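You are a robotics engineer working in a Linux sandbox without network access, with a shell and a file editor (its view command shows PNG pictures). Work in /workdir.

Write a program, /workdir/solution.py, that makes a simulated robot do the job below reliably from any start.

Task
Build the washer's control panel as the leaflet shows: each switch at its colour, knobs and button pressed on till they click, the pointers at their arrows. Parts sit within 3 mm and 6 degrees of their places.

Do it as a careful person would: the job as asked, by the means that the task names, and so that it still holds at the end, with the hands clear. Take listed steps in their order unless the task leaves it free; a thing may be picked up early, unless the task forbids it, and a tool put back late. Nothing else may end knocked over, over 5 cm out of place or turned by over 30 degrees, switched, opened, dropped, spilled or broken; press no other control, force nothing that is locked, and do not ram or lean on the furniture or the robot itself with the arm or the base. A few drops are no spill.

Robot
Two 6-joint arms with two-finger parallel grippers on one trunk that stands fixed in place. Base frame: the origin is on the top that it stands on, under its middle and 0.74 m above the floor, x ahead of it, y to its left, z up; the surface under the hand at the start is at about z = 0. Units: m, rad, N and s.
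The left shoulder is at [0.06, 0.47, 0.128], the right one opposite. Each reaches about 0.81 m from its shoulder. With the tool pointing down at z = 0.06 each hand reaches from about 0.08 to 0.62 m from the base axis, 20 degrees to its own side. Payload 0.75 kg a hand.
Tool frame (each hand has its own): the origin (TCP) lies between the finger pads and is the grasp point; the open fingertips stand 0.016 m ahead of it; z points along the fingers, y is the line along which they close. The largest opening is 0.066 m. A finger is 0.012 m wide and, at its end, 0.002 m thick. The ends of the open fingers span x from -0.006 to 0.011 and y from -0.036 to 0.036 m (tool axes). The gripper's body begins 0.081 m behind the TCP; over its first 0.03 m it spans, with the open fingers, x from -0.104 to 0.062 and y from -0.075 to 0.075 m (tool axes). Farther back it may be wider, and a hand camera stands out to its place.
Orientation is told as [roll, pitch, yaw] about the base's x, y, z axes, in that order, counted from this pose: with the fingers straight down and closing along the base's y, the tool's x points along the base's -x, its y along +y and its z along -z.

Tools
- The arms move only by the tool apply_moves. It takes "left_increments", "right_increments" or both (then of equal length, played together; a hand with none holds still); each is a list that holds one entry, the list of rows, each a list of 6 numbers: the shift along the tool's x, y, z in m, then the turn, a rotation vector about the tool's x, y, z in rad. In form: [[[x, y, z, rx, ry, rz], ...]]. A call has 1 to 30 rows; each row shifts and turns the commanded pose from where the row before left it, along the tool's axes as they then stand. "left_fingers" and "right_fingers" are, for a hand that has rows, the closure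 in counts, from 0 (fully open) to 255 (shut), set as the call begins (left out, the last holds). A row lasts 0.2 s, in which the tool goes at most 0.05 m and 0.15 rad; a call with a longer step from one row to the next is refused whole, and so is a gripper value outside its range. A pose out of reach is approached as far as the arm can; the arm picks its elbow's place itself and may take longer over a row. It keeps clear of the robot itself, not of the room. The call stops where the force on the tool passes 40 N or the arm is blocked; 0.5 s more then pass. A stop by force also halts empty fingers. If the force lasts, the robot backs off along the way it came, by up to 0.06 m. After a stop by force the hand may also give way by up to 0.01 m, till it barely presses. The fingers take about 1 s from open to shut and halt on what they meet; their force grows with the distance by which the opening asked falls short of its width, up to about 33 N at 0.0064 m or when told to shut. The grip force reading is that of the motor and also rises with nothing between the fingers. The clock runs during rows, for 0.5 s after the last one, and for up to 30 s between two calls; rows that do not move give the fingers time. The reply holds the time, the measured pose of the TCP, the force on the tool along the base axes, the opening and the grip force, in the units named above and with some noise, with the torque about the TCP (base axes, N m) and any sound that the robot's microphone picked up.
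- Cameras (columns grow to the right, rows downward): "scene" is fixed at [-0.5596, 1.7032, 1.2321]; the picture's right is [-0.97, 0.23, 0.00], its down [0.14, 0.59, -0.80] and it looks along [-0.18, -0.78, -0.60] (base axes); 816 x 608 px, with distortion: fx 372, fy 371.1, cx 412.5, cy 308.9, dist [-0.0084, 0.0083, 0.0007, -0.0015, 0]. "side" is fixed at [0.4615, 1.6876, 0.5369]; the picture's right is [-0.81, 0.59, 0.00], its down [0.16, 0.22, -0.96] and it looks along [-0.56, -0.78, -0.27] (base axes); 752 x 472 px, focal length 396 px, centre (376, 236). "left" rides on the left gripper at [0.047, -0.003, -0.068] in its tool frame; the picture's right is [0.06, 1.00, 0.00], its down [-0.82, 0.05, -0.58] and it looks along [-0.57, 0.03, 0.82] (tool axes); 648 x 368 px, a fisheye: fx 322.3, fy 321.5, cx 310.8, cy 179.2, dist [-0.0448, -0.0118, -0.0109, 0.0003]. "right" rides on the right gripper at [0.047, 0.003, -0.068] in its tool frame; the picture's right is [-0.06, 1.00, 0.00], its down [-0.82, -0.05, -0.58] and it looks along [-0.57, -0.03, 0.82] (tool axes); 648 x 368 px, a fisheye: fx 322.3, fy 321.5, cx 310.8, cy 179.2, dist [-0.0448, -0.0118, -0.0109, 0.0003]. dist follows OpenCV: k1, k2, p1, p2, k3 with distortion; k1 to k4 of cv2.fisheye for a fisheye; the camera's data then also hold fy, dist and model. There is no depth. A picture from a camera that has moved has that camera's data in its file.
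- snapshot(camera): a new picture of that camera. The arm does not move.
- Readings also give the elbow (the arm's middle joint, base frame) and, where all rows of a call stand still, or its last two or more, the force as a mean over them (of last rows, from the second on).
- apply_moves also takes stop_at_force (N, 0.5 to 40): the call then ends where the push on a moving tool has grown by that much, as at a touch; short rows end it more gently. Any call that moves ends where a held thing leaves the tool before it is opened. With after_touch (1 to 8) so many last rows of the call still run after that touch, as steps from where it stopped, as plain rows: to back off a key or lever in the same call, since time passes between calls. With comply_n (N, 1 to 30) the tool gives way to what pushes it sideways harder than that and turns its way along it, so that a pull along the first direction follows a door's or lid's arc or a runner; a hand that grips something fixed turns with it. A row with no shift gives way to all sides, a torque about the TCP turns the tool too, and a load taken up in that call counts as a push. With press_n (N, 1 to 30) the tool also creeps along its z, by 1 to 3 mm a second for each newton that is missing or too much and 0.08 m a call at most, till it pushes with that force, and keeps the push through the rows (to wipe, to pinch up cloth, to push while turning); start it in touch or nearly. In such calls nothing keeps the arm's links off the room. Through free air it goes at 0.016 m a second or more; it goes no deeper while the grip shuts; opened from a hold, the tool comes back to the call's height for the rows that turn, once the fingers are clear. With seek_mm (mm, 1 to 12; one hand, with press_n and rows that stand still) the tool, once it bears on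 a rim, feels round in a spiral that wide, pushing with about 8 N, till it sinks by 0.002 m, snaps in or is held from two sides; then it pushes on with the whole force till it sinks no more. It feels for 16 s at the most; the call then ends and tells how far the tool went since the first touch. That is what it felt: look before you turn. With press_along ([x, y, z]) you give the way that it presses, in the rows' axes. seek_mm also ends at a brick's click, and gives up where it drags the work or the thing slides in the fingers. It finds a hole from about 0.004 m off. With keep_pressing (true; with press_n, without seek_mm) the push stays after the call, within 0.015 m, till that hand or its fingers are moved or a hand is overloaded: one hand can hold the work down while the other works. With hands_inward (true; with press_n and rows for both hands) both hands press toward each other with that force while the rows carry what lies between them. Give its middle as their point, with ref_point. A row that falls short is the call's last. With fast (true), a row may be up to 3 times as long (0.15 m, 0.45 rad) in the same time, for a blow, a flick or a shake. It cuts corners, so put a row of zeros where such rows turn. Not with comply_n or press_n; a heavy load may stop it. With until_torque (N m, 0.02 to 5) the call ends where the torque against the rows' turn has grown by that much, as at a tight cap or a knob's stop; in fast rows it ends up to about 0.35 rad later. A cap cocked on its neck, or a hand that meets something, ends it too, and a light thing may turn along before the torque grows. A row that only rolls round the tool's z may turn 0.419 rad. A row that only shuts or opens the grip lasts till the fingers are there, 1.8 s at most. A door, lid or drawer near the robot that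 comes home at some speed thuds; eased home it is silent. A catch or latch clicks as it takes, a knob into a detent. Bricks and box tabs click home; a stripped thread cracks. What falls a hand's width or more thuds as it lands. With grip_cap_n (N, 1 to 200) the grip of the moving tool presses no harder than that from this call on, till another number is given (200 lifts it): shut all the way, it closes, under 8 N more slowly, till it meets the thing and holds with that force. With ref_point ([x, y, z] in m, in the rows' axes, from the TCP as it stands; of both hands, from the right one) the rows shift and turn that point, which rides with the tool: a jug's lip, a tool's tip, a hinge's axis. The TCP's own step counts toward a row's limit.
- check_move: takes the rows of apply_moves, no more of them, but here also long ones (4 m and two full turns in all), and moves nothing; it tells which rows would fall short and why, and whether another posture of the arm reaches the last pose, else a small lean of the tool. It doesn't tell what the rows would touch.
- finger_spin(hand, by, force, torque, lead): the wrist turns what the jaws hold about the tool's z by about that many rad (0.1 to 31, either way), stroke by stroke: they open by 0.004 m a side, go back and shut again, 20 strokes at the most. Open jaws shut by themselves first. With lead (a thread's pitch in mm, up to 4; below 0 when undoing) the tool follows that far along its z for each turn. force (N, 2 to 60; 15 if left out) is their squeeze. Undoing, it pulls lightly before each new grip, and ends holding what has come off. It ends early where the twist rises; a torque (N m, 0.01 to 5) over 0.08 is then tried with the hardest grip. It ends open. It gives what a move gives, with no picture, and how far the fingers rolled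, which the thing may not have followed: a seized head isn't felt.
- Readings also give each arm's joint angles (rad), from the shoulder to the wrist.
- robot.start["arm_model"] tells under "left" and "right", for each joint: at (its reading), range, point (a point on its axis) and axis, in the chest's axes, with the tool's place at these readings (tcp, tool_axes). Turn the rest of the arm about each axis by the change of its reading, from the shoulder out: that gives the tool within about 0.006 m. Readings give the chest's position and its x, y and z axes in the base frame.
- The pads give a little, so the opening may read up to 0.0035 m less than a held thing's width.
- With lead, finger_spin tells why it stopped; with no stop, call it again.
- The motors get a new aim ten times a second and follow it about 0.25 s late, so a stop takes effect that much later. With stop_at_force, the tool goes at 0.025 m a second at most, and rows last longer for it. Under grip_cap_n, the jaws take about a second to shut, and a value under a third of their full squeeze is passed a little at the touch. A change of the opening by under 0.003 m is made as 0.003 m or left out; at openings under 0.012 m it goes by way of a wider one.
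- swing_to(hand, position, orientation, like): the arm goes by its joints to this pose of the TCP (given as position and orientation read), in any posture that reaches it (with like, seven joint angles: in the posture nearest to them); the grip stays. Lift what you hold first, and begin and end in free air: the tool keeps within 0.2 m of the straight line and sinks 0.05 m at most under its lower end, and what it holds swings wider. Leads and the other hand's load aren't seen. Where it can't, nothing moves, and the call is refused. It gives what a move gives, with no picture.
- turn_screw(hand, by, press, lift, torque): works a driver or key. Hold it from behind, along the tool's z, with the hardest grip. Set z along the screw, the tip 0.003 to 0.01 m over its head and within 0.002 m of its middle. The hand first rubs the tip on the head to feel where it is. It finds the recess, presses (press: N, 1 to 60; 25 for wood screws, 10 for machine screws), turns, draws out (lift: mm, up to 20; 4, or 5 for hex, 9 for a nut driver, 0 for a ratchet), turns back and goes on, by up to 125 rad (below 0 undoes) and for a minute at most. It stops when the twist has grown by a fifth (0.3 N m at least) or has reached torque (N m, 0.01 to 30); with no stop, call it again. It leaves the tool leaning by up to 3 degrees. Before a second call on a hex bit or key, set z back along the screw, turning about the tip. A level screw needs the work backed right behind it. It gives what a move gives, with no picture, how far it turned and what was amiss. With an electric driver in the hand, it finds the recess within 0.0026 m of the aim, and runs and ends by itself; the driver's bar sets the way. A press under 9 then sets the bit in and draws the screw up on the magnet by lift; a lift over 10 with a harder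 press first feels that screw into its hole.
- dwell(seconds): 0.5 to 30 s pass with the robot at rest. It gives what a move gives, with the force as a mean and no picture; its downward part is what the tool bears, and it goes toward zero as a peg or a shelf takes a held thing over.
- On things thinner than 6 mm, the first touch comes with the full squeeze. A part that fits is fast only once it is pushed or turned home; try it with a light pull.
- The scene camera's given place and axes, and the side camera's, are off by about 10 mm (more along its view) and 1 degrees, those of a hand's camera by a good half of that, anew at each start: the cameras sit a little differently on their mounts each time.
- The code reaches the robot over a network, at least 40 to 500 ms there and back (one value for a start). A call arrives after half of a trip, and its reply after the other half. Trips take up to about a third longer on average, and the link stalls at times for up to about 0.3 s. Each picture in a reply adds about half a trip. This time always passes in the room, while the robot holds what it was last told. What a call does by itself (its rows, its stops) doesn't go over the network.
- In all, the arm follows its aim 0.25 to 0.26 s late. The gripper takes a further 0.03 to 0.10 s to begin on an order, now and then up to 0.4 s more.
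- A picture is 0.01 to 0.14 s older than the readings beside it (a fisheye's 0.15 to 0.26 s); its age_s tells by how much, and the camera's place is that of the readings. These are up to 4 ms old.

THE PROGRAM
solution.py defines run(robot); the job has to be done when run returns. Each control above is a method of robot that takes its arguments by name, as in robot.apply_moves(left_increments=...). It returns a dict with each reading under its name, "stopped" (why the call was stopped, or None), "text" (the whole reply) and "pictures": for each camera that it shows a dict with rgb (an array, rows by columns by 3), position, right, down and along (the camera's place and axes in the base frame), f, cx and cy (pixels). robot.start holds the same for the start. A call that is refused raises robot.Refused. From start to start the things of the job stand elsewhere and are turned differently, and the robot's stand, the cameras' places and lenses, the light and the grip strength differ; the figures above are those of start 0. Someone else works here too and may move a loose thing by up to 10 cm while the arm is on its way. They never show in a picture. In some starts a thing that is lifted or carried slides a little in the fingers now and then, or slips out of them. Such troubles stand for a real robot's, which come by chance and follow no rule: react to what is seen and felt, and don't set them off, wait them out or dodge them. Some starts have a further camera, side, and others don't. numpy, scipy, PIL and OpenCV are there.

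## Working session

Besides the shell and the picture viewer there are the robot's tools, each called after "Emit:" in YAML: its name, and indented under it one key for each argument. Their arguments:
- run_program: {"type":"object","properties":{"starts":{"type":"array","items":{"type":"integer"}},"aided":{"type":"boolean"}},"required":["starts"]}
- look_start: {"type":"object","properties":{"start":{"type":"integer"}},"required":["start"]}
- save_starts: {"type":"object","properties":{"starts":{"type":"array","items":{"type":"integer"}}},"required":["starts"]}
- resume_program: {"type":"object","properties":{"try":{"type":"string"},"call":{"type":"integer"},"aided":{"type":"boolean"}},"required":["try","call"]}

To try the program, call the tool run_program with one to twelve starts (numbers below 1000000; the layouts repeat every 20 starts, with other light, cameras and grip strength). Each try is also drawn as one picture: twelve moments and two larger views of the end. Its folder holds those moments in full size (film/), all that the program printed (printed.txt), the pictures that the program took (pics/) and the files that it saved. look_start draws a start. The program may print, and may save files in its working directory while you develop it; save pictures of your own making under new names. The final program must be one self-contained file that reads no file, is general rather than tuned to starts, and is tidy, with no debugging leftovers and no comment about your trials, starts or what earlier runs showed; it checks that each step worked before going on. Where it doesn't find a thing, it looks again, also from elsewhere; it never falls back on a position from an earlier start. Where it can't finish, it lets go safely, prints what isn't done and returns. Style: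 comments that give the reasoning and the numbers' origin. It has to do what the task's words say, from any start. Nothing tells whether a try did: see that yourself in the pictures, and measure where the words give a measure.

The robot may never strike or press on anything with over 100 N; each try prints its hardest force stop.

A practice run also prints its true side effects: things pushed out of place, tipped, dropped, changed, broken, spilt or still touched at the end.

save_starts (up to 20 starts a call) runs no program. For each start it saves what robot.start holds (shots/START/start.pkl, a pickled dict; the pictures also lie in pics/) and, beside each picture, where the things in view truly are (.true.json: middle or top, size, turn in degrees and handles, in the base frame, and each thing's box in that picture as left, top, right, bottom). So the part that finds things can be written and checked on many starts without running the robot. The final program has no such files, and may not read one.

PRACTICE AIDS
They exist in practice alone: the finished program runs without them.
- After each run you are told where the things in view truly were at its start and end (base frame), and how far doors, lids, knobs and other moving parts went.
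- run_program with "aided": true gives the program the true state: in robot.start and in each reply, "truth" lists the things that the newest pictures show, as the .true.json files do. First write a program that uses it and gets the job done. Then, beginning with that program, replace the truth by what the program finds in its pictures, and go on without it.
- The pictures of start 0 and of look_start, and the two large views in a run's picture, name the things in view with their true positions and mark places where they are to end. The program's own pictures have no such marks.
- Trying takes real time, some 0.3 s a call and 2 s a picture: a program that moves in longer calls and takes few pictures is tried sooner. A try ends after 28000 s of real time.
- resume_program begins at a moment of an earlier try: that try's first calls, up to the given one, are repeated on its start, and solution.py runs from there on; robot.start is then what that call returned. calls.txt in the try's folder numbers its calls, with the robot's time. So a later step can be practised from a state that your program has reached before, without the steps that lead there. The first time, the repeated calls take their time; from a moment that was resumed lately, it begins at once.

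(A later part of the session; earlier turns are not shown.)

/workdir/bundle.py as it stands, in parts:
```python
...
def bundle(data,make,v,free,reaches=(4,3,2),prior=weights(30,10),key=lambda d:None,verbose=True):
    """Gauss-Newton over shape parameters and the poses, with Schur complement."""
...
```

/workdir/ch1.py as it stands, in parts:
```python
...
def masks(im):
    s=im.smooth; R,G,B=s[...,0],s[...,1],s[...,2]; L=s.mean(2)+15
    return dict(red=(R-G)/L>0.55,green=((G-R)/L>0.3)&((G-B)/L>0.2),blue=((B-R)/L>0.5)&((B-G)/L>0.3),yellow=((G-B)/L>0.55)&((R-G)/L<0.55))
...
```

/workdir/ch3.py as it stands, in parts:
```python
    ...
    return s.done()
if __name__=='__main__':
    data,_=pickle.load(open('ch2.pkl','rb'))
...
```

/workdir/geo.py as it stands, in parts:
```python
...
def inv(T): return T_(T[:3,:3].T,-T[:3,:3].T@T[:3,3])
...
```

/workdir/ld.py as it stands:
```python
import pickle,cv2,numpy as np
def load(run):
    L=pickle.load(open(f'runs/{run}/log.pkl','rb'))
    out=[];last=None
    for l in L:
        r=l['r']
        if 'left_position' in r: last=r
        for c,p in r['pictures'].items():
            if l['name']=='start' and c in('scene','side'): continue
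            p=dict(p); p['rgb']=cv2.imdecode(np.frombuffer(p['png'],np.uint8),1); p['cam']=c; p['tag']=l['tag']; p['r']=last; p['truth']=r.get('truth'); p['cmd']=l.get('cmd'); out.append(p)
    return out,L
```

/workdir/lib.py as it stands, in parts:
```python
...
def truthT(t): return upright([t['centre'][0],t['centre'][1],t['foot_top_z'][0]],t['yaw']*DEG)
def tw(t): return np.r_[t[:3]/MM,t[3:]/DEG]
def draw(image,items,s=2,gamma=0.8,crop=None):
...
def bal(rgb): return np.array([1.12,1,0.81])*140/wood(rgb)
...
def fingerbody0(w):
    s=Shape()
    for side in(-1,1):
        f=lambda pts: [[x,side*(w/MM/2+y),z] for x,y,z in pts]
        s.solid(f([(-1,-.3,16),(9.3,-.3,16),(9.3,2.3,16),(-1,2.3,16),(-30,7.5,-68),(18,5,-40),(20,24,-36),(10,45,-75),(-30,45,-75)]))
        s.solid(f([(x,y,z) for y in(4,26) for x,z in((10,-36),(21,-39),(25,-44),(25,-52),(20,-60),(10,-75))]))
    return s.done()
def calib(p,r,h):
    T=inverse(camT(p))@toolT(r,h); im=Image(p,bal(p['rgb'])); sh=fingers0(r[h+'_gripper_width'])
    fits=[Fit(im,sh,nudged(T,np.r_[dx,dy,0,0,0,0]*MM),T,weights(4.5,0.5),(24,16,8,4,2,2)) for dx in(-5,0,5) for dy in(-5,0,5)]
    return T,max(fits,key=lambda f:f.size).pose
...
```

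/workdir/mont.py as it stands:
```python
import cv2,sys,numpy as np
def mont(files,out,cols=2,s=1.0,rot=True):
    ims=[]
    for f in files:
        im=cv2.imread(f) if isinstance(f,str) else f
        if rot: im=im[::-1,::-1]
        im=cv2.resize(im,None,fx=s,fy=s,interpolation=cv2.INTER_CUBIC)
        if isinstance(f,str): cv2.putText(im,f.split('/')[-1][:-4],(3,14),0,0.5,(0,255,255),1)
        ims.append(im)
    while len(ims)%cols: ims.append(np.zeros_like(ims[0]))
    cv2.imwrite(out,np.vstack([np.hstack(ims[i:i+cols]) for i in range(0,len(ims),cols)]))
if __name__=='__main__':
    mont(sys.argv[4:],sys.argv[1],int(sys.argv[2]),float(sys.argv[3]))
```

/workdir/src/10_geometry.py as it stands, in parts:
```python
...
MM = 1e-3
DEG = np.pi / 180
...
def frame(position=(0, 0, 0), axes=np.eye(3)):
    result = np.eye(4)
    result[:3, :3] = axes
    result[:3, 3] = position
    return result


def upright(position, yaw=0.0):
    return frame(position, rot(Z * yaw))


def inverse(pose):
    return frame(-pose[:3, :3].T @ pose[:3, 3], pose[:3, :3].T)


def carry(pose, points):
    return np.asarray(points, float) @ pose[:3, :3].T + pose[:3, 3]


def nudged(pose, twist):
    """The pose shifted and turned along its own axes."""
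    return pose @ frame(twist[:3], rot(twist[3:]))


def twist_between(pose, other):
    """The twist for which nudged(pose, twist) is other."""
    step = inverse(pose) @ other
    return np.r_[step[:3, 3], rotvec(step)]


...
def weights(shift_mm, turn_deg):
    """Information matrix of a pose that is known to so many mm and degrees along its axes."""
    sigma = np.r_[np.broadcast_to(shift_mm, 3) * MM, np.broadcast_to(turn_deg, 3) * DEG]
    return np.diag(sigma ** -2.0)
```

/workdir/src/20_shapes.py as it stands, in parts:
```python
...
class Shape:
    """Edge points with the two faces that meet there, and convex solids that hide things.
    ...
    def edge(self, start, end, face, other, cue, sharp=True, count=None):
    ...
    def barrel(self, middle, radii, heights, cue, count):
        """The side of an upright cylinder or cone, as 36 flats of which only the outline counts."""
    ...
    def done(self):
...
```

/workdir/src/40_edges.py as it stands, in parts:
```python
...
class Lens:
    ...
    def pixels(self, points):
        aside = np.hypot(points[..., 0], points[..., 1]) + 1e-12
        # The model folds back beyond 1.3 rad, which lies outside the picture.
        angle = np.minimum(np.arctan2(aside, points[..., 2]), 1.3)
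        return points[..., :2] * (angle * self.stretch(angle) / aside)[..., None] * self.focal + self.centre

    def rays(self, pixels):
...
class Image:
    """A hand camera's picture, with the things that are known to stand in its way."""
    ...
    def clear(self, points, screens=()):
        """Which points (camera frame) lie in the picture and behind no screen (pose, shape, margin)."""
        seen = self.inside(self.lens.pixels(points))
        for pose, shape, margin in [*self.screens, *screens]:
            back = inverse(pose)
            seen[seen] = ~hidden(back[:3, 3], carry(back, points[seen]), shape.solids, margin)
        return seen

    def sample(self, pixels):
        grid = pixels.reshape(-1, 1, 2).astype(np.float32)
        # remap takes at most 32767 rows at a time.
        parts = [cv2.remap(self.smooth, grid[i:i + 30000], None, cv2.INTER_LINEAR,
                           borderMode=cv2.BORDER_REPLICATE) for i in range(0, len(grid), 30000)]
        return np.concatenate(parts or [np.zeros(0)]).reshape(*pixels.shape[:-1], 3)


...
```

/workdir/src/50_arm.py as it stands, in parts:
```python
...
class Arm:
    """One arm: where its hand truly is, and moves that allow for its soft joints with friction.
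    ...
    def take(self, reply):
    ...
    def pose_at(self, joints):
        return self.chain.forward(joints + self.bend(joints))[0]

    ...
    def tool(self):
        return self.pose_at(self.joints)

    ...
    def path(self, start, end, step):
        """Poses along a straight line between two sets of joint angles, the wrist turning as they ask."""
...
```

View /workdir/runs/004_start3/film.png

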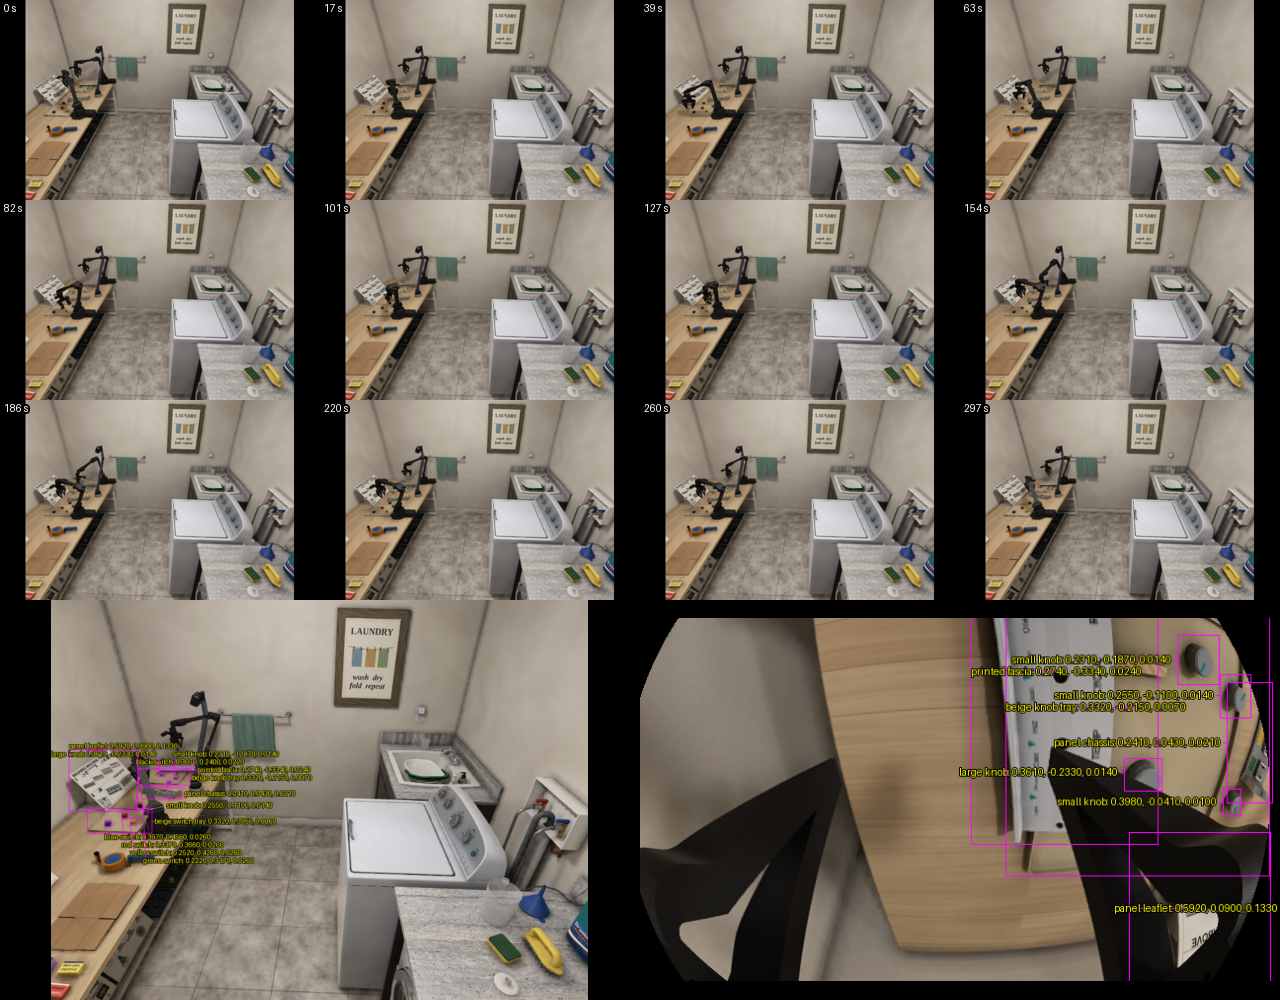

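```bash
cd /workdir && cat > lay.py <<'E'
import json,glob,cv2,numpy as np
def layout(s):
    th={}
    for f in glob.glob(f'/workdir/shots/{s}/pics/*.true.json'):
        for t in json.load(open(f))['things']: th[(t['name'],tuple(t['centre']))]=t
    return list(th.values())
S=330
def px(p): return (int((0.58-p[1])*S),int((0.62-p[0])*S))
def box(im,c,size,yaw,col,th=1):
    a=np.radians(yaw);R=np.array([[np.cos(a),-np.sin(a)],[np.sin(a),np.cos(a)]])
    cv2.polylines(im,[np.array([px(np.array(c[:2])+R@(np.array(k)*size[:2])/2) for k in((1,1),(1,-1),(-1,-1),(-1,1))])],True,col,th,cv2.LINE_AA)
def top(s):
    im=np.full((int(0.68*S),int(1.18*S),3),255,np.uint8)
    for sg in(-1,1): cv2.circle(im,px((0.06,sg*0.47)),int(0.56*S),(200,200,255),1)
    cv2.circle(im,px((0,0)),int(.05*S),(0,0,0),1)
    for t in layout(s):
        n=t['name']
        col={'b':(255,0,0),'r':(0,0,255),'y':(0,200,200),'g':(0,160,0),'s':(120,120,120),'l':(60,60,60),'p':(150,0,150)}[n[0]] if 'tray' not in n and 'black' not in n else (0,0,0)
        if 'tape' in n: continue
        box(im,t['centre'],np.array(t['size']),t['yaw'],col)
    cv2.putText(im,str(s),(3,14),0,0.5,(0,0,0),1); cv2.rectangle(im,(0,0),im.shape[1::-1],(0,0,0))
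    return im
if __name__=='__main__':
    ims=[top(s) for s in range(20)]
    cv2.imwrite('v/a.png',np.vstack([np.hstack(ims[i:i+4]) for i in range(0,20,4)]))
E
python3 lay.py
```

```text
(no output)
```

View /workdir/v/a.png

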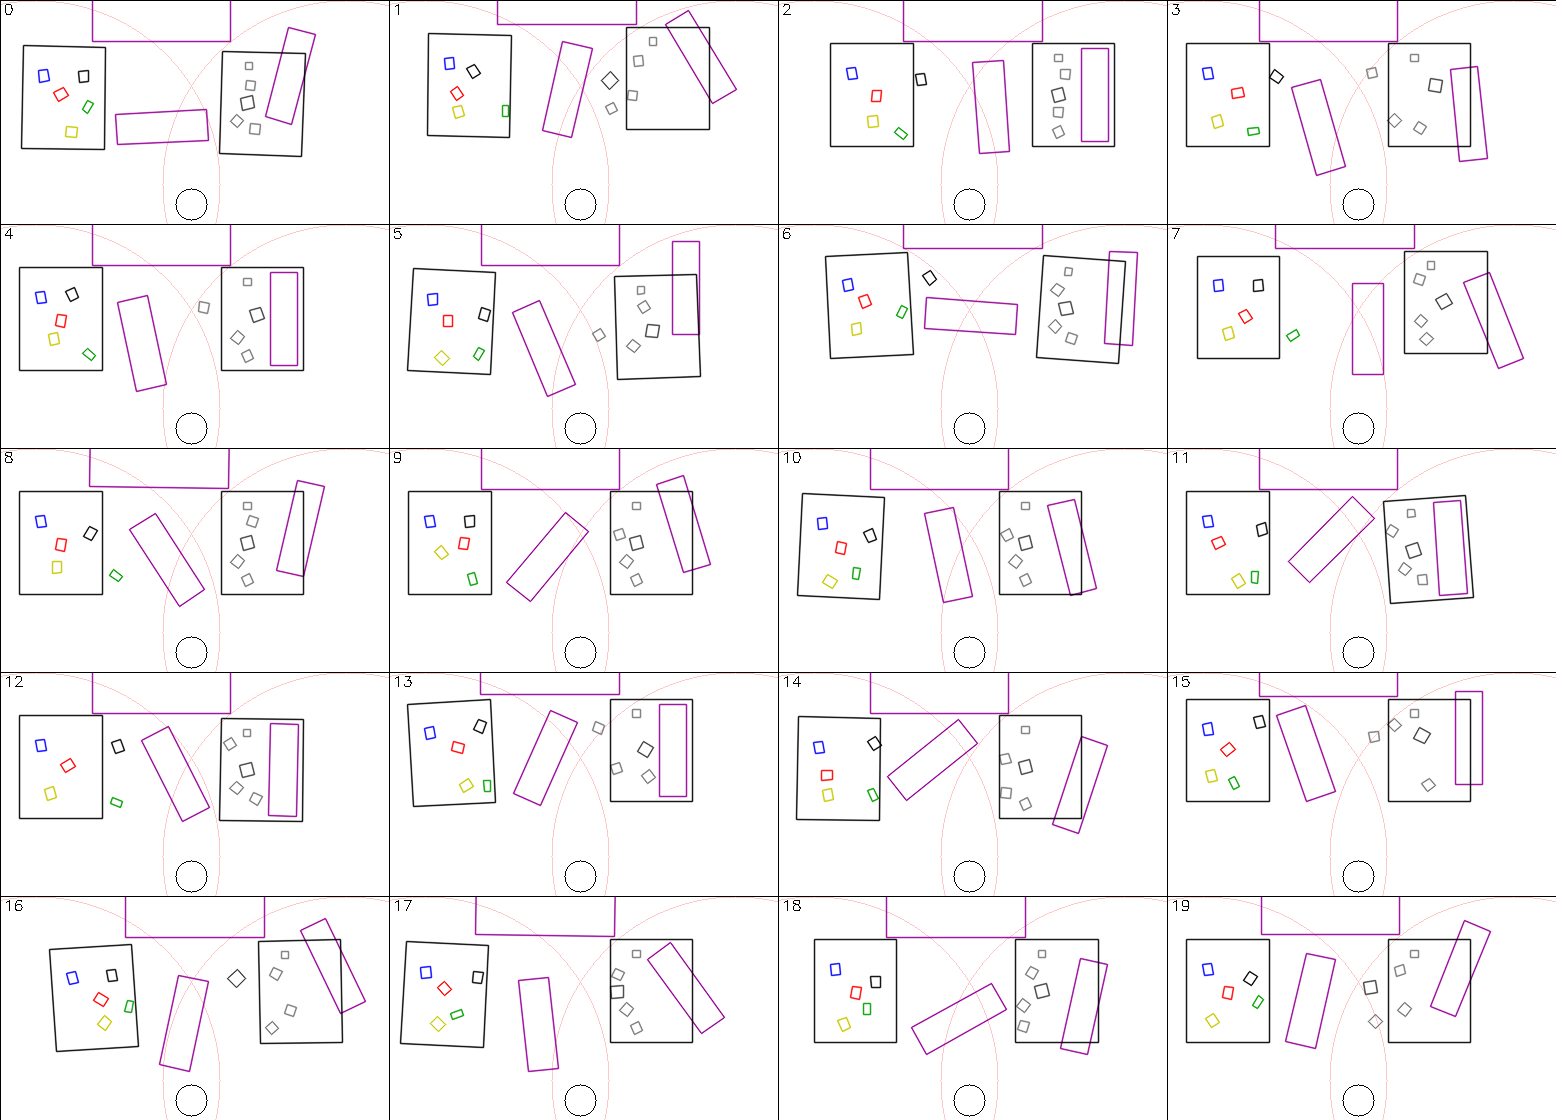

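```bash
cd /workdir && cat > t1.py <<'E'
from lib import *
a=cv2.imread('shots/3/pics/000_scene.png')[150:450,60:360]; a=cv2.resize(a,None,fx=2.6,fy=2.6,interpolation=cv2.INTER_CUBIC)
import os
f=[s for s in range(20) if os.path.exists(f'shots/{s}/pics/000_side.png')]; print(f)
b=cv2.imread(f'shots/{f[1]}/pics/000_side.png'); b=cv2.resize(b[:, :472],(780,780))
cv2.imwrite('v/a.png',np.hstack([a,b]))
P,L=load('004_start3'); print([(i,p['cam'][0],p['tag']) for i,p in enumerate(P)])
E
python3 t1.py
```

```text
[0, 1, 2, 3, 4, 5, 6, 7, 8, 9, 10, 11, 12, 13, 14, 15, 16, 17, 18, 19]
[(0, 'r', ''), (1, 'l', ''), (2, 'l', 'survey'), (3, 'l', 'survey'), (4, 'l', 'chassis'), (5, 'l', 'chassis'), (6, 'l', 'chassis'), (7, 'l', 'chassis'), (8, 'l', 'chassis'), (9, 'l', 'chassis'), (10, 'l', 'blue switch'), (11, 'l', 'blue switch'), (12, 'l', 'blue switch'), (13, 'l', 'red switch'), (14, 'l', 'red switch'), (15, 'l', 'red switch'), (16, 'l', 'black switch'), (17, 'l', 'black switch'), (18, 'l', 'black switch'), (19, 'l', 'yellow switch'), (20, 'l', 'yellow switch'), (21, 'l', 'yellow switch'), (22, 'l', 'green switch'), (23, 'l', 'green switch'), (24, 'l', 'green switch'), (25, 'l', 'fing90'), (26, 'l', 'fing160'), (27, 'l', 'fing255'), (28, 'l', 'fing0'), (29, 'r', 'survey'), (30, 'r', 'survey'), (31, 'r', 'chassis'), (32, 'r', 'chassis'), (33, 'r', 'chassis'), (34, 'r', 'small knob'), (35, 'r', 'small knob'), (36, 'r', 'small knob'), (37, 'r', 'small knob'), (38, 'r', 'small knob'), (39, 'r', 'small knob'), (40, 'r', 'large knob'), (41, 'r', 'large knob'), (42, 'r', 'large knob'), (43, 'r', 'small knob'), (44, 'r', 'small knob'), (45, 'r', 'small knob'), (46, 'r', 'start button'), (47, 'r', 'start button'), (48, 'r', 'start button'), (49, 'r', 'fascia'), (50, 'r', 'fascia'), (51, 'r',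 'fascia'), (52, 'r', 'fascia'), (53, 'r', 'fascia'), (54, 'r', 'fascia'), (55, 'r', 'fing90'), (56, 'r', 'fing160'), (57, 'r', 'fing255'), (58, 'r', 'fing0'), (59, 'l', 'wall'), (60, 'l', 'wall'), (61, 'l', 'wall'), (62, 'l', 'wall'), (63, 'l', 'wall')]
```

View /workdir/v/a.png

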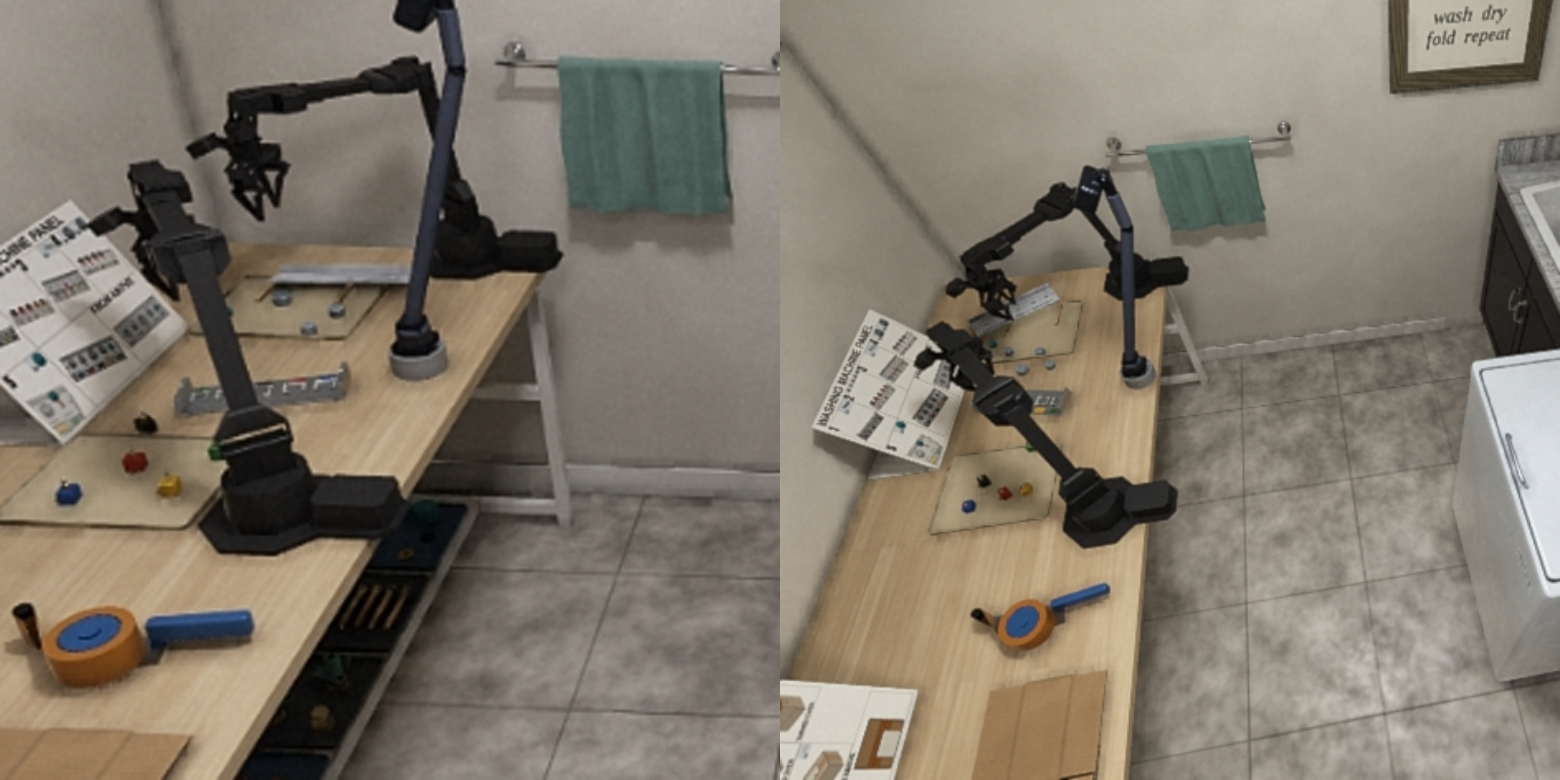

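```bash
cd /workdir && cat > t1.py <<'E'
from lib import *
P,L=load('004_start3'); Q,_=load('004_start16')
b=lambda p: np.clip(p['rgb']*bal(p['rgb'])*1.15,0,255).astype(np.uint8)[...,::-1]
mont([b(P[i]) for i in (2,3,29,30,9,54,61)]+[b([q for q in Q if q['tag']=='chassis'][5])],'v/b.png',2,1.1)
E
python3 t1.py
```

```text
(no output)
```

View /workdir/v/b.png

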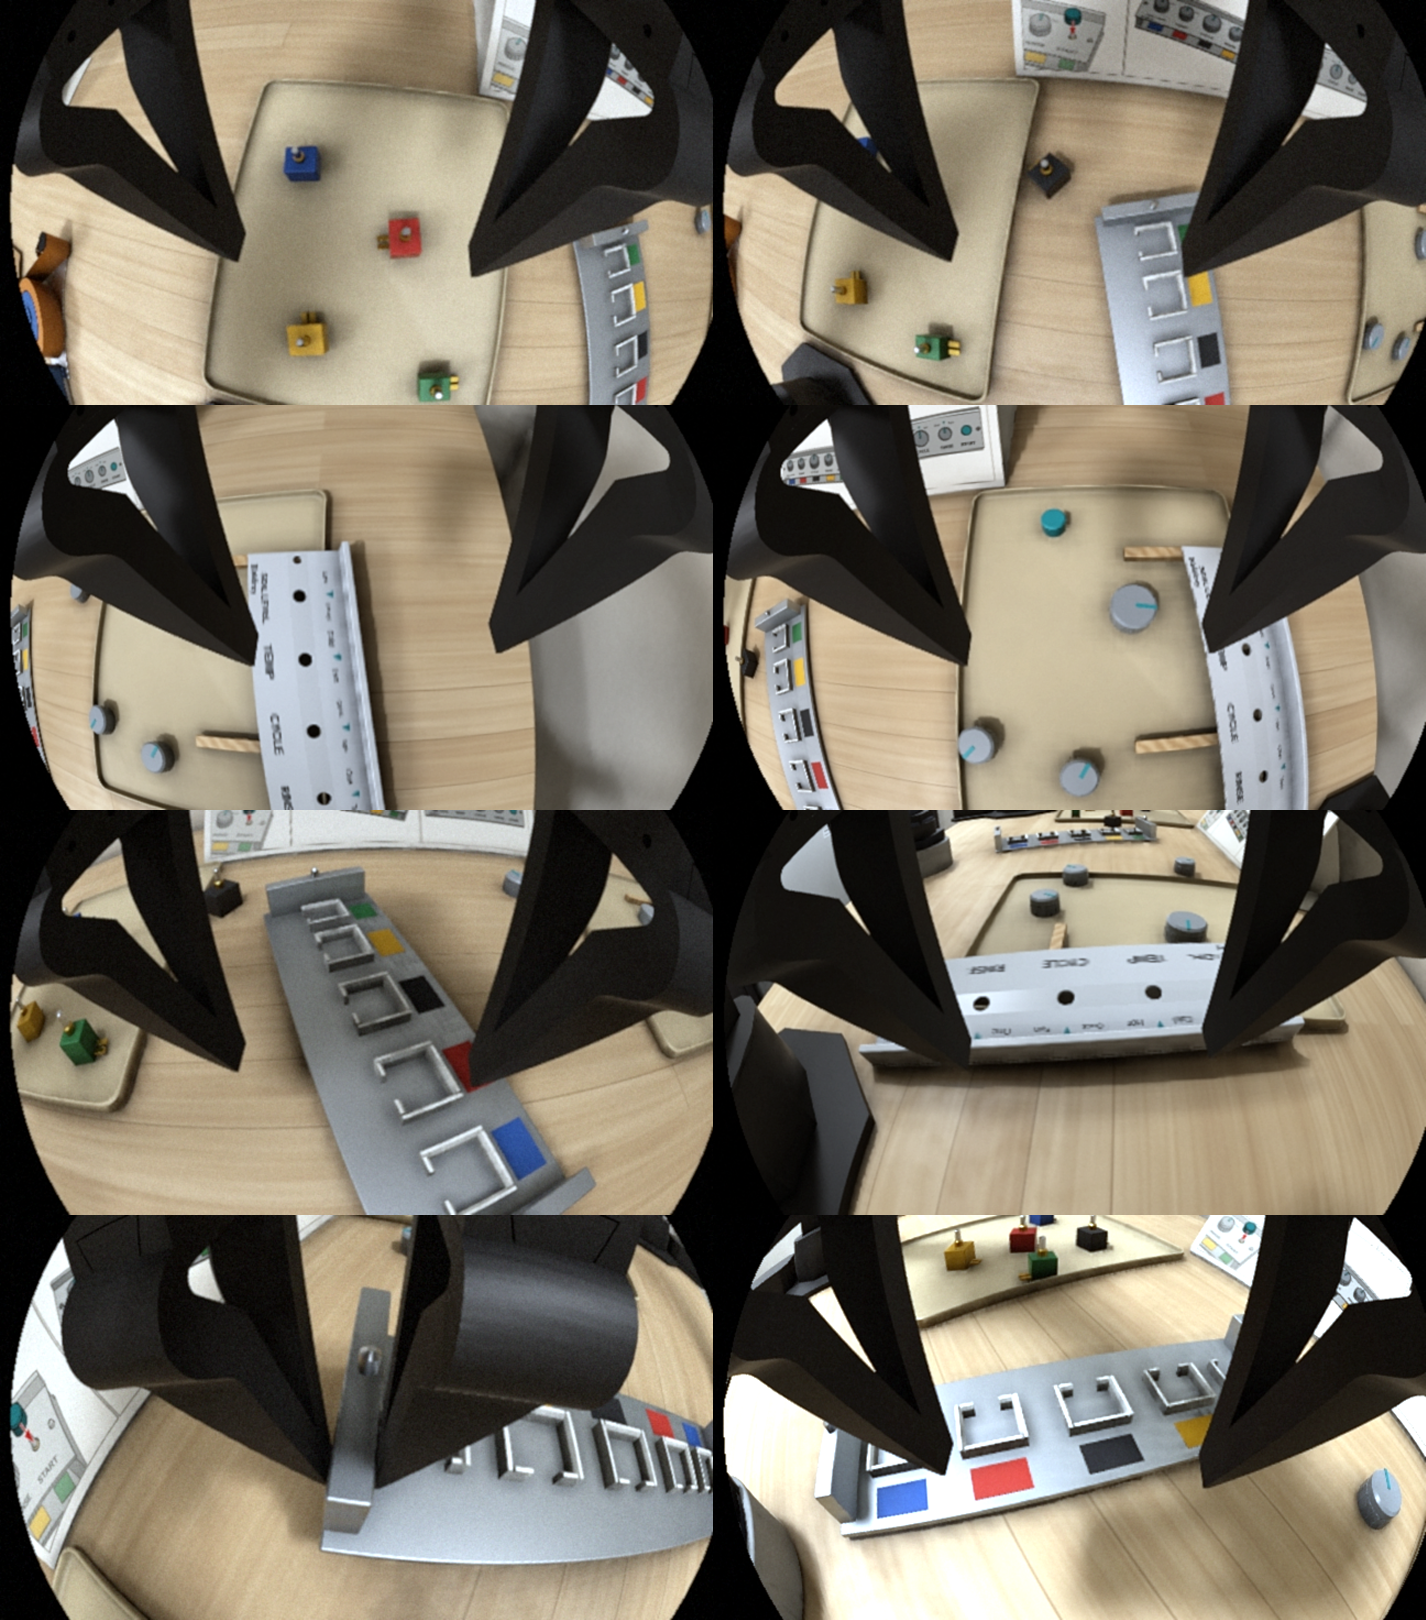

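```bash
cd /workdir && cat > c1.py <<'E'
from lib import *
from ch3 import chassis as chassis3
from ch1 import masks
_,v3=pickle.load(open('ch3.pkl','rb'))
class R0:
    def __init__(s,start): s.start=start
def wood2(im):
    px=np.stack(np.meshgrid(np.arange(5,648,8),np.arange(5,368,8)),-1).reshape(-1,2).astype(float)
    ok=im.clear(im.lens.rays(px)*0.3); a=im.sample(px[ok]); ch=(a[:,0]-a[:,2])/(a.sum(1)+30)
    return np.median(a[ch>np.percentile(ch,40)],0)
def prep(run):
    P,L=load(run); A={h:Arm(R0(L[0]['r']),h) for h in('left','right')}; C={}; out=[]
    for p in P:
        h=p['cam']
        if h not in A: continue
        if h not in C: C[h]=calib(p,p['r'],h)
        T0,T1=C[h]; scr=[(T1,fingerbody0(p['r'][h+'_gripper_width']),0.001)]
        im=Image(p); im.screens=scr; w=wood2(im)
        im=Image(p,np.array([1.12,1,0.81])*140/w); im.screens=scr; im.wood=w
        A[h].take(p['r']); im.joints=A[h].joints; im.arm=A[h]; im.cam_tool=T1; im.given=T0; im.base_cam=A[h].tool@inverse(T1); im.p=p; im.tag=p['tag']; im.h=h; im.truth=p['truth']; im.run=run
        out.append(im)
    return out,A,L
COL=['blue','red','black','yellow','green']
def coarse(im):
    xs=dict(zip(COL,[v3['x%d'%i] for i in range(5)])); pts=[]
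    for c,m in masks(im).items():
        n,lab,st,cen=cv2.connectedComponentsWithStats(m.astype(np.uint8))
        for i in range(1,n):
            if st[i,4]<40: continue
            r=im.base_cam[:3,:3]@im.lens.rays(cen[i]); o=im.base_cam[:3,3]
            if r[2]>-0.2: continue
            pts.append((c,o+r*(0.004-o[2])/r[2]))
    out=[]
    for c1,p1 in pts:
        for c2,p2 in pts:
            d=(xs[c2]-xs[c1])*MM
            if d>0 and abs(np.linalg.norm(p2-p1)/d-1)<0.3:
                k=d/np.linalg.norm(p2-p1); o=im.base_cam[:3,3]
                yaw=np.arctan2(*(p2-p1)[1::-1]); out.append(upright(o+k*((p1+p2)/2-o),yaw)@frame(-np.array([(xs[c1]+xs[c2])/2,-31,4])*MM))
    return out
def calibrate(arm,S,mount,pose,z=0):
    def unpack(x):
        arm.offsets=x[:6]*DEG; arm.sag=np.r_[0,x[6:8],0,0,0]*DEG/0.3
        return nudged(mount,x[8:14]*[MM,MM,MM,DEG,DEG,DEG]),nudged(pose,np.r_[x[14:17]*MM,0,0,x[17]*DEG])
    def res(x,raw=False):
        m,p=unpack(x); E=[twist_between(T,m@inverse(arm.pose_at(q))@p) for q,T,W in S]
        if raw: return np.array([tw(e) for e in E])
        return np.concatenate([W@e for e,(q,T,W) in zip(E,S)]+[x[:6]/[1.5,1,1,4,4,4],x[6:8]/1,x[8:14]/[.4,.4,.7,.4,.4,.4],x[14:]/[1,1,3,0.5]])
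    r=least_squares(res,np.zeros(18)); return r.x,res(r.x,True),unpack(r.x)
if __name__=='__main__':
    sh=chassis3(v3); ALL={}
    for st in(1,3,6,16):
        I,A,L=prep(f'004_start{st}'); t=truthT([t for t in L[0]['r']['truth'] if t['name']=='panel chassis'][0]); ALL[st]=I
        for h in A:
            S=[];ms=[]
            for im in I:
                if im.h!=h or im.tag=='wall': continue
                c=[inverse(im.base_cam)@T for T in coarse(im) if np.linalg.norm(T[:3,3]-t[:3,3])<0.08]
                if not c: ms.append(0); continue
                f=max([Fit(im,sh,T,T,weights(15,5),(12,8,5,3,2,2)) for T in c[:6]],key=lambda f:f.size); ms.append(f.match)
                if f.match>0.55 and f.size>80:
                    cov=np.linalg.inv(f.information+weights(30,10))+np.linalg.inv(weights(0.3,0.1)); S.append((im.joints,f.pose,np.linalg.cholesky(np.linalg.inv(cov)).T)); im.ch=f.pose; m0=im.cam_tool
            x,E,(m,p)=calibrate(A[h],S,m0,t)
            print(st,h,len(S),'match',np.array(ms)[:10],'\n  off',x[:6],'sag',x[6:8],'mount',x[8:14],'ch',x[14:],'res',np.sqrt((E**2).mean(0)))
            for im in I:
                if im.h==h: im.base_cam=A[h].pose_at(im.joints)@inverse(m); im.mount=m; im.chassis=p
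    for I in ALL.values():
        for im in I: del im.arm
    pickle.dump(ALL,open('c1.pkl','wb'))
E
time python3 c1.py; ls -la c1.pkl
```

```text
-rw-r--r-- 1 agent agent 1044781298 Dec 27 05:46 c1.pklbash:  1993 Killed                     python3 c1.py

real	1m36.358s
user	0m41.058s
sys	0m22.130s
```

```bash
cd /workdir && rm c1.pkl && python3 - <<'E'
s=open('c1.py').read()
s=s.replace("; ALL[st]=I\n","\n")
s=s[:s.index("    for I in ALL.values():")]+"""        ALL[st]=[{k:(v if k!='p' else {a:b for a,b in v.items() if a!='rgb'}) for k,v in vars(im).items() if k not in('arm','rgb','smooth','lens','screens')} for im in I]; del I
    pickle.dump(ALL,open('c1.pkl','wb'))
"""
open('c1.py','w').write(s)
open('lib.py','a').write('''
def revive(d):
    p=dict(d['p']); p['rgb']=cv2.imdecode(np.frombuffer(p['png'],np.uint8),1)
    im=Image(p,np.array([1.12,1,0.81])*140/d['wood']); im.__dict__.update(d)
    im.screens=[(d['cam_tool'],fingerbody0(p['r'][d['h']+'_gripper_width']),0.001)]
    return im
''')
E
time python3 c1.py; ls -la c1.pkl
```

```text
1 left 11 match [0.94 0.84 0.86 0.85 0.9  0.84 0.83 0.79 0.83 0.76] 
  off [-0.32 -0.31 -0.09  0.93  0.11  0.83] sag [0.18 0.27] mount [ 0.35 -0.27  0.42 -0.28 -0.    0.01] ch [-0.08  0.23  0.66  0.22] res [0.23 2.35 1.42 0.12 0.41 0.72]
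1 right 11 match [0.9  0.   0.84 0.9  0.9  0.87 0.92 0.86 0.84 0.92] 
  off [ 0.39  1.21 -0.98 -1.72  1.6  -4.21] sag [-0.25  0.23] mount [ 0.49 -0.21 -0.07  0.02  0.19  0.04] ch [ 0.26  1.09 -0.14  0.13] res [0.25 0.33 0.43 0.3  0.11 0.19]
3 left 16 match [0.91 0.88 0.93 0.88 0.93 0.88 0.95 0.82 0.91 0.  ] 
  off [ 0.18  0.71 -0.73 -0.15 -0.07  4.63] sag [0.05 0.37] mount [ 0.75 -0.88 -1.33 -0.25  0.27  0.05] ch [ 0.21 -0.89 -2.3  -0.05] res [1.17 0.95 1.09 0.97 0.48 0.77]
3 right 9 match [0.88 0.   0.86 0.83 0.84 0.85 0.   0.   0.   0.79] 
  off [ 0.64  0.18  0.33 -0.68 -2.36 -1.35] sag [-0.03  0.29] mount [ 0.48 -0.42  0.17  0.14  0.32  0.01] ch [-0.21 -0.46  0.07  0.12] res [1.07 1.32 1.42 0.43 0.31 0.22]
6 left 16 match [0.93 0.83 0.85 0.89 0.89 0.92 0.86 0.83 0.86 0.  ] 
  off [-0.86 -0.35  0.64  2.59 -0.53  2.81] sag [ 0.06 -0.32] mount [ 0.85  0.27  0.54 -0.02 -0.03  0.03] ch [ 2.28  1.56  1.32 -0.06] res [0.61 1.53 2.21 0.26 1.37 0.82]
6 right 8 match [0.86 0.79 0.84 0.93 0.8  0.9  0.98 0.84 0.82 0.48] 
  off [ 1.03  0.43 -0.45 -2.28  0.11 -2.46] sag [ 0.08 -0.02] mount [ 0.35 -0.15  0.48  0.14  0.13  0.02] ch [ 0.16 -0.01  2.66  0.05] res [0.38 0.37 0.55 0.24 0.14 0.06]
16 left 14 match [0.94 0.   0.93 0.88 0.92 0.92 0.91 0.86 0.85 0.3 ] 
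  off [ 0.93  1.01 -0.33 -1.9  -1.04  1.22] sag [-0.34  0.03] mount [ 0.57 -0.8   0.63 -0.32  0.25  0.01] ch [ 0.65 -0.06 -0.28 -0.97] res [0.27 0.45 0.88 0.39 0.42 0.25]
16 right 10 match [0.   0.82 0.85 0.87 0.8  0.86 0.85 0.86 0.72 0.  ] 
  off [ 0.37  0.81 -0.31 -2.15  0.97 -0.14] sag [-0.35  0.08] mount [ 0.74 -0.17 -0.33  0.06  0.13  0.  ] ch [-0.54 -1.84  1.17 -0.73] res [0.27 0.64 0.48 0.2  0.22 0.27]
-rw-r--r-- 1 agent agent 89901512 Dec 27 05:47 c1.pkl
real	0m38.114s
user	0m36.042s
sys	0m2.368s
```

```bash
cd /workdir && cat > t1.py <<'E'
from lib import *
ALL=pickle.load(open('c1.pkl','rb'))
out=[]
def crop(im,P,r=45,s=4.2):
    u=im.lens.pixels(carry(inverse(im.base_cam),P)); a=cv2.getRectSubPix(np.clip(im.rgb*1.2,0,255).astype(np.uint8),(2*r,2*r),tuple(map(float,u)))
    return cv2.resize((255*(a/255)**0.8).astype(np.uint8)[...,::-1],(380,380),interpolation=cv2.INTER_CUBIC)
for st,tags in((6,('red switch','green switch')),(1,('yellow switch','black switch'))):
  for d in ALL[st]:
    if d['tag'] in tags:
        t=[t for t in d['truth'] if t['name']==d['tag']][0]; out.append(crop(revive(d),t['centre'],60))
mont(out,'v/a.png',4)
E
python3 t1.py
```

```text
(no output)
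```

View /workdir/v/a.png

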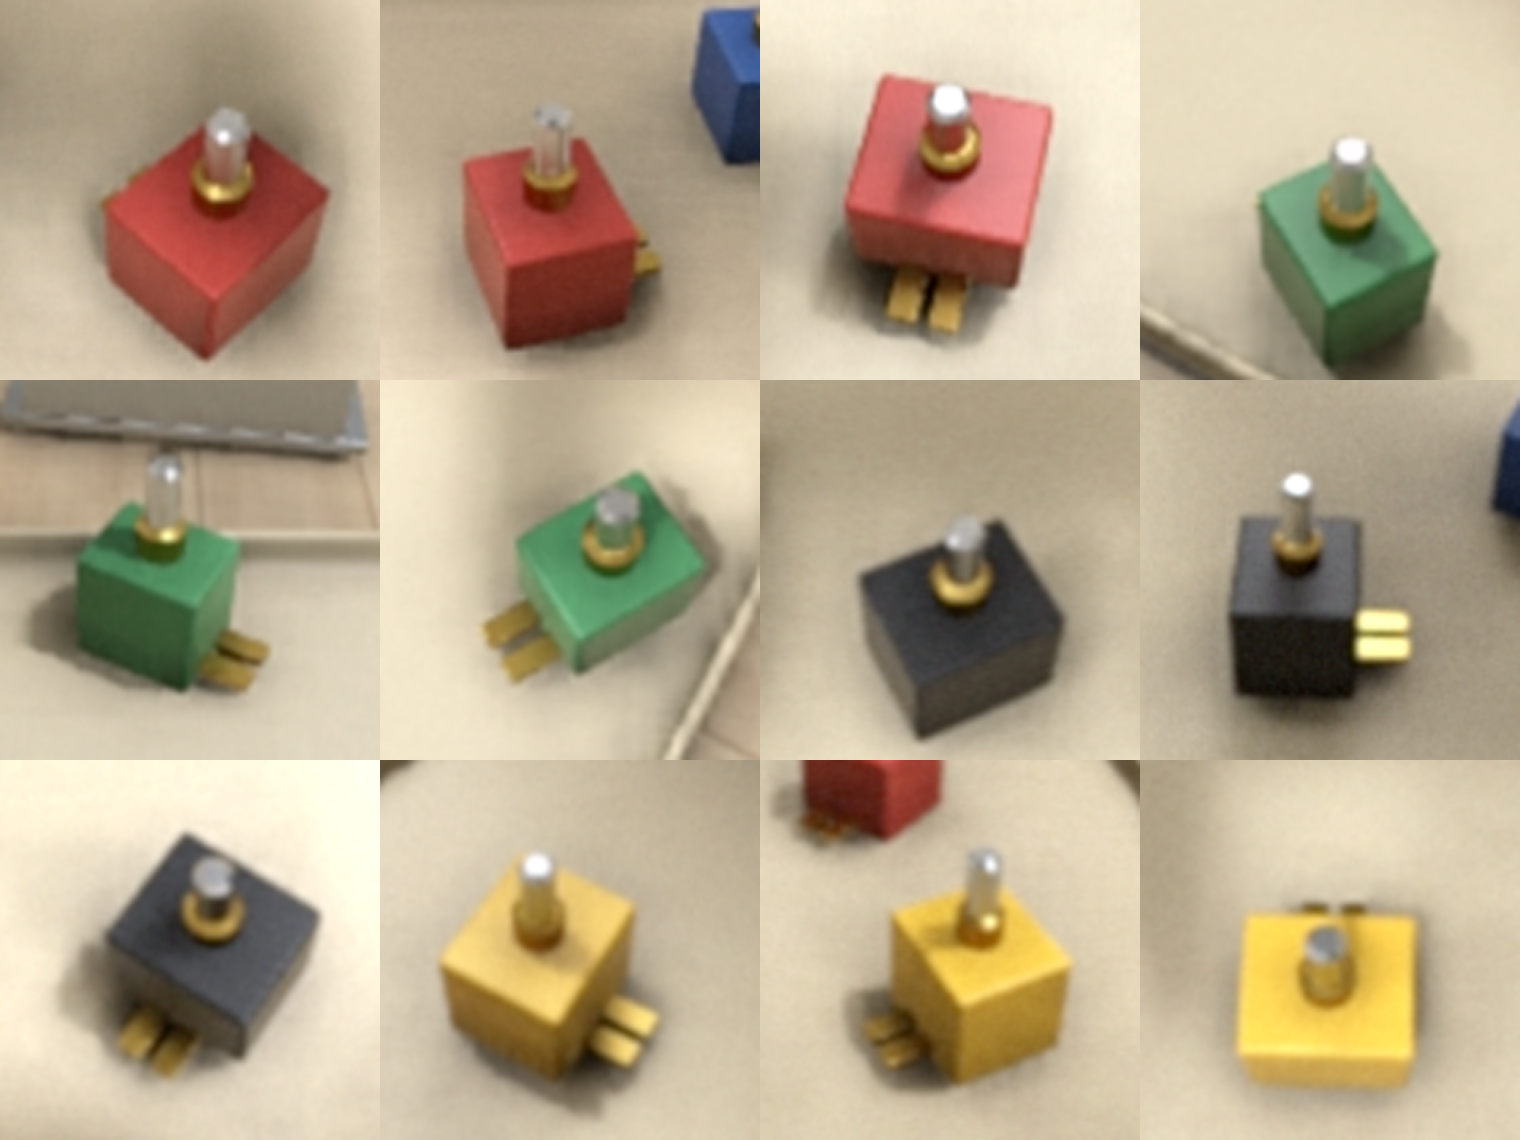

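```bash
cd /workdir && cat > sw1.py <<'E'
from bundle import *
v0=dict(hx=14,hxg=10,hy=12,h=22,br=4.5,bz=26,sr=3,sz=42,t0=1,t1=5.5,ty=22,tz=5)
def switch(v,c):
    s=Shape(); hx=v['hxg'] if c=='green' else v['hx']
    s.box((-hx,-v['hy'],0),(hx,v['hy'],v['h']),c,count=14)
    s.barrel((0,0),(v['br'],v['br']),(v['h'],v['bz']),'any',2); s.rim((0,0),v['br'],v['h'],-Z,'any',14,False); s.rim((0,0),v['br'],v['bz'],Z,'any',14,False)
    s.barrel((0,0),(v['sr'],v['sr']),(v['bz']+1,v['sz']-1),'any',8); s.rim((0,0),v['sr']-0.5,v['sz'],Z,'any',12,False)
    for sg in(-1,1):
        z=v['tz']
        def ln(a,b,o,n): s.edge([*a,z],[*b,z],Z+.01*o,-Z+.01*o,'yellow',count=n)
        ln((sg*v['t1'],v['hy']+1),(sg*v['t1'],v['ty']),sg*X,6); ln((sg*v['t0'],v['ty']),(sg*v['t1'],v['ty']),Y,3)
    return s.done()
if __name__=='__main__':
    ALL=pickle.load(open('c1.pkl','rb')); data=[]
    for st in ALL:
        for d in ALL[st]:
            if 'switch' in d['tag']:
                t=[t for t in d['truth'] if t['name']==d['tag']]
                if not t: continue
                im=revive(d); c=d['tag'].split()[0]; P=inverse(im.base_cam)@truthT(t[0])@frame([0,-0.005,0])
                f=Fit(im,switch(v0,c),P,P,weights([4,4,2],[0.5,0.5,3]),(10,6,3,2))
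                if f.match>0.4: data.append(dict(im=im,T=f.pose,c=c,prior=P,W=weights([4,4,2],[0.3,0.3,3]),st=st))
                del im.rgb
                print('%.2f'%f.match,end=' ')
    v=bundle(data,switch,v0,[k for k in v0 if k not in('hx',)],key=lambda d:d['c'],reaches=(4,3,2,2))
    for d in data[::2]: print(d['st'],d['c'],tw(twist_between(d['prior'],d['T'])))
    out=[]
    for d in data[1::5]:
        im=d['im']; im.rgb=im.smooth; u=im.lens.pixels(carry(d['T'],[0,0,0.02])).round().astype(int).clip(60,[580,300]); out.append(draw(im,[(switch(v,d['c']),d['T'])],3,crop=(u[0]-60,u[1]-60,u[0]+60,u[1]+60)))
    mont(out[:12],'v/a.png',4)
E
python3 sw1.py
```

```text
0.76 0.79 0.63 0.80 0.00 0.68 0.75 0.71 0.69 0.71 0.74 0.83 0.69 0.67 0.58 0.77 0.56 0.78 0.73 0.72 0.73 0.70 0.74 0.91 0.79 0.74 0.78 0.74 0.67 0.73 0.85 0.69 0.80 0.81 0.76 0.72 0.67 0.80 0.81 0.88 0.71 0.79 0.67 0.70 0.79 0.69 0.82 0.63 0.86 0.81 0.65 0.66 0.68 0.83 0.84 0.74 0.72 0.64 0.66 0.56 Traceback (most recent call last):
  File "/workdir/sw1.py", line 25, in <module>
    v=bundle(data,switch,v0,[k for k in v0 if k not in('hx',)],key=lambda d:d['c'],reaches=(4,3,2,2))
  File "/workdir/bundle.py", line 15, in bundle
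    o=Outline(d['im'],sh,d['T'],d.get('screens',())); off,tr=o.search(reach); J=o.jacobian(d['T'])
  File "/workdir/src/40_edges.py", line 75, in __init__
    index = index[image.clear(carry(pose, shape.points[index]), screens)]
                  ~~~~~~~~~~~^^^^^^^^^^^^^^^^^^^^^^^^^^^^^^^^^^^^^^^^^^^
  File "/workdir/src/40_edges.py", line 50, in clear
    seen = self.inside(self.lens.pixels(points))
  File "/workdir/src/40_edges.py", line 42, in inside
    height, width = self.rgb.shape[:2]
                    ^^^^^^^^
AttributeError: 'Image' object has no attribute 'rgb'
```

```bash
cd /workdir && sed -i 's/del im.rgb/im.rgb=im.smooth/' sw1.py && python3 sw1.py | tail -n +1 | cut -c1-700
```

```text
0.76 0.79 0.63 0.80 0.00 0.68 0.75 0.71 0.69 0.71 0.74 0.83 0.69 0.67 0.58 0.77 0.56 0.78 0.73 0.72 0.73 0.70 0.74 0.91 0.79 0.74 0.78 0.74 0.67 0.73 0.85 0.69 0.80 0.81 0.76 0.72 0.67 0.80 0.81 0.88 0.71 0.79 0.67 0.70 0.79 0.69 0.82 0.63 0.86 0.81 0.65 0.66 0.68 0.83 0.84 0.74 0.72 0.64 0.66 0.56 rms 0.441 hxg=9.62(0.05) hy=11.73(0.02) h=22.42(0.08) br=4.32(0.03) bz=29.62(0.20) sr=2.91(0.03) sz=41.59(0.14) t0=1.00(3.00) t1=6.25(0.04) ty=22.40(0.07) tz=2.79(0.12)
1 blue [ 0.55 -0.79 -0.78 -0.02 -0.02  0.2 ]
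1 blue [ 0.38 -1.64 -1.18  0.05  0.05  0.75]
1 red [ 0.11 -1.11  0.37  0.06 -0.02  0.31]
1 black [ 0.04 -0.93  0.72  0.05 -0.05 -0.53]
1 yellow [-0.3  -1.42 -0.5  -0.01 -0.08  0.74]
1 yellow [-0.   -1.19  0.23 -0.02 -0.03  0.65]
1 green [-1.09  0.81  0.18 -0.04 -0.01 -0.29]
3 blue [ 0.32  0.7  -3.63  0.01  0.03  0.46]
3 blue [ 0.06  1.88 -1.9  -0.03 -0.04 -0.12]
3 red [ 1.1   0.23 -2.65 -0.02 -0.02 -0.83]
3 black [ 1.25 -0.3  -2.87  0.03 -0.04 -0.7 ]
3 black [ 2.34  1.58 -0.4   0.01  0.01  0.49]
3 yellow [ 1.31  0.5  -2.86  0.01 -0.01 -0.11]
3 green [-0.46 -0.28 -0.77  0.07  0.02  1.05]
3 green [-1.16  0.96 -1.   -0.02  0.06 -0.3 ]
6 blue [ 0.87  0.02 -0.09  0.11 -0.11  0.77]
6 red [ 1.85  0.39  0.03 -0.04  0.06 -0.13]
6 red [ 1.09 -0.54 -0.82  0.06 -0.05 -0.78]
6 black [-1.88 -0.47  0.18 -0.09  0.02 -0.44]
6 yellow [ 1.44  0.3  -0.22  0.03  0.04  0.11]
6 yellow [ 1.49 -0.49 -0.97  0.02  0.07 -0.35]
6 green [-1.27 -1.76 -0.09 -0.08 -0.03  0.02]
16 blue [ 2.36  3.05 -2.03 -0.03 -0.02  0.07]
16 blue [ 1.33  2.8  -1.73  0.03  0.04 -0.54]
16 red [ 2.39  1.11 -1.14 -0.02 -0.04 -1.84]
16 black [ 1.21  2.2  -1.02  0.   -0.06  0.13]
16 black [ 0.68  2.53 -1.57 -0.07  0.01 -0.71]
16 yellow [-1.75  1.85 -0.69 -0.02 -0.04 -0.17]
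16 green [ 0.42 -2.7  -1.07 -0.06 -0.08  0.33]
16 green [-0.71 -2.96 -1.65  0.02  0.01 -0.34]
```

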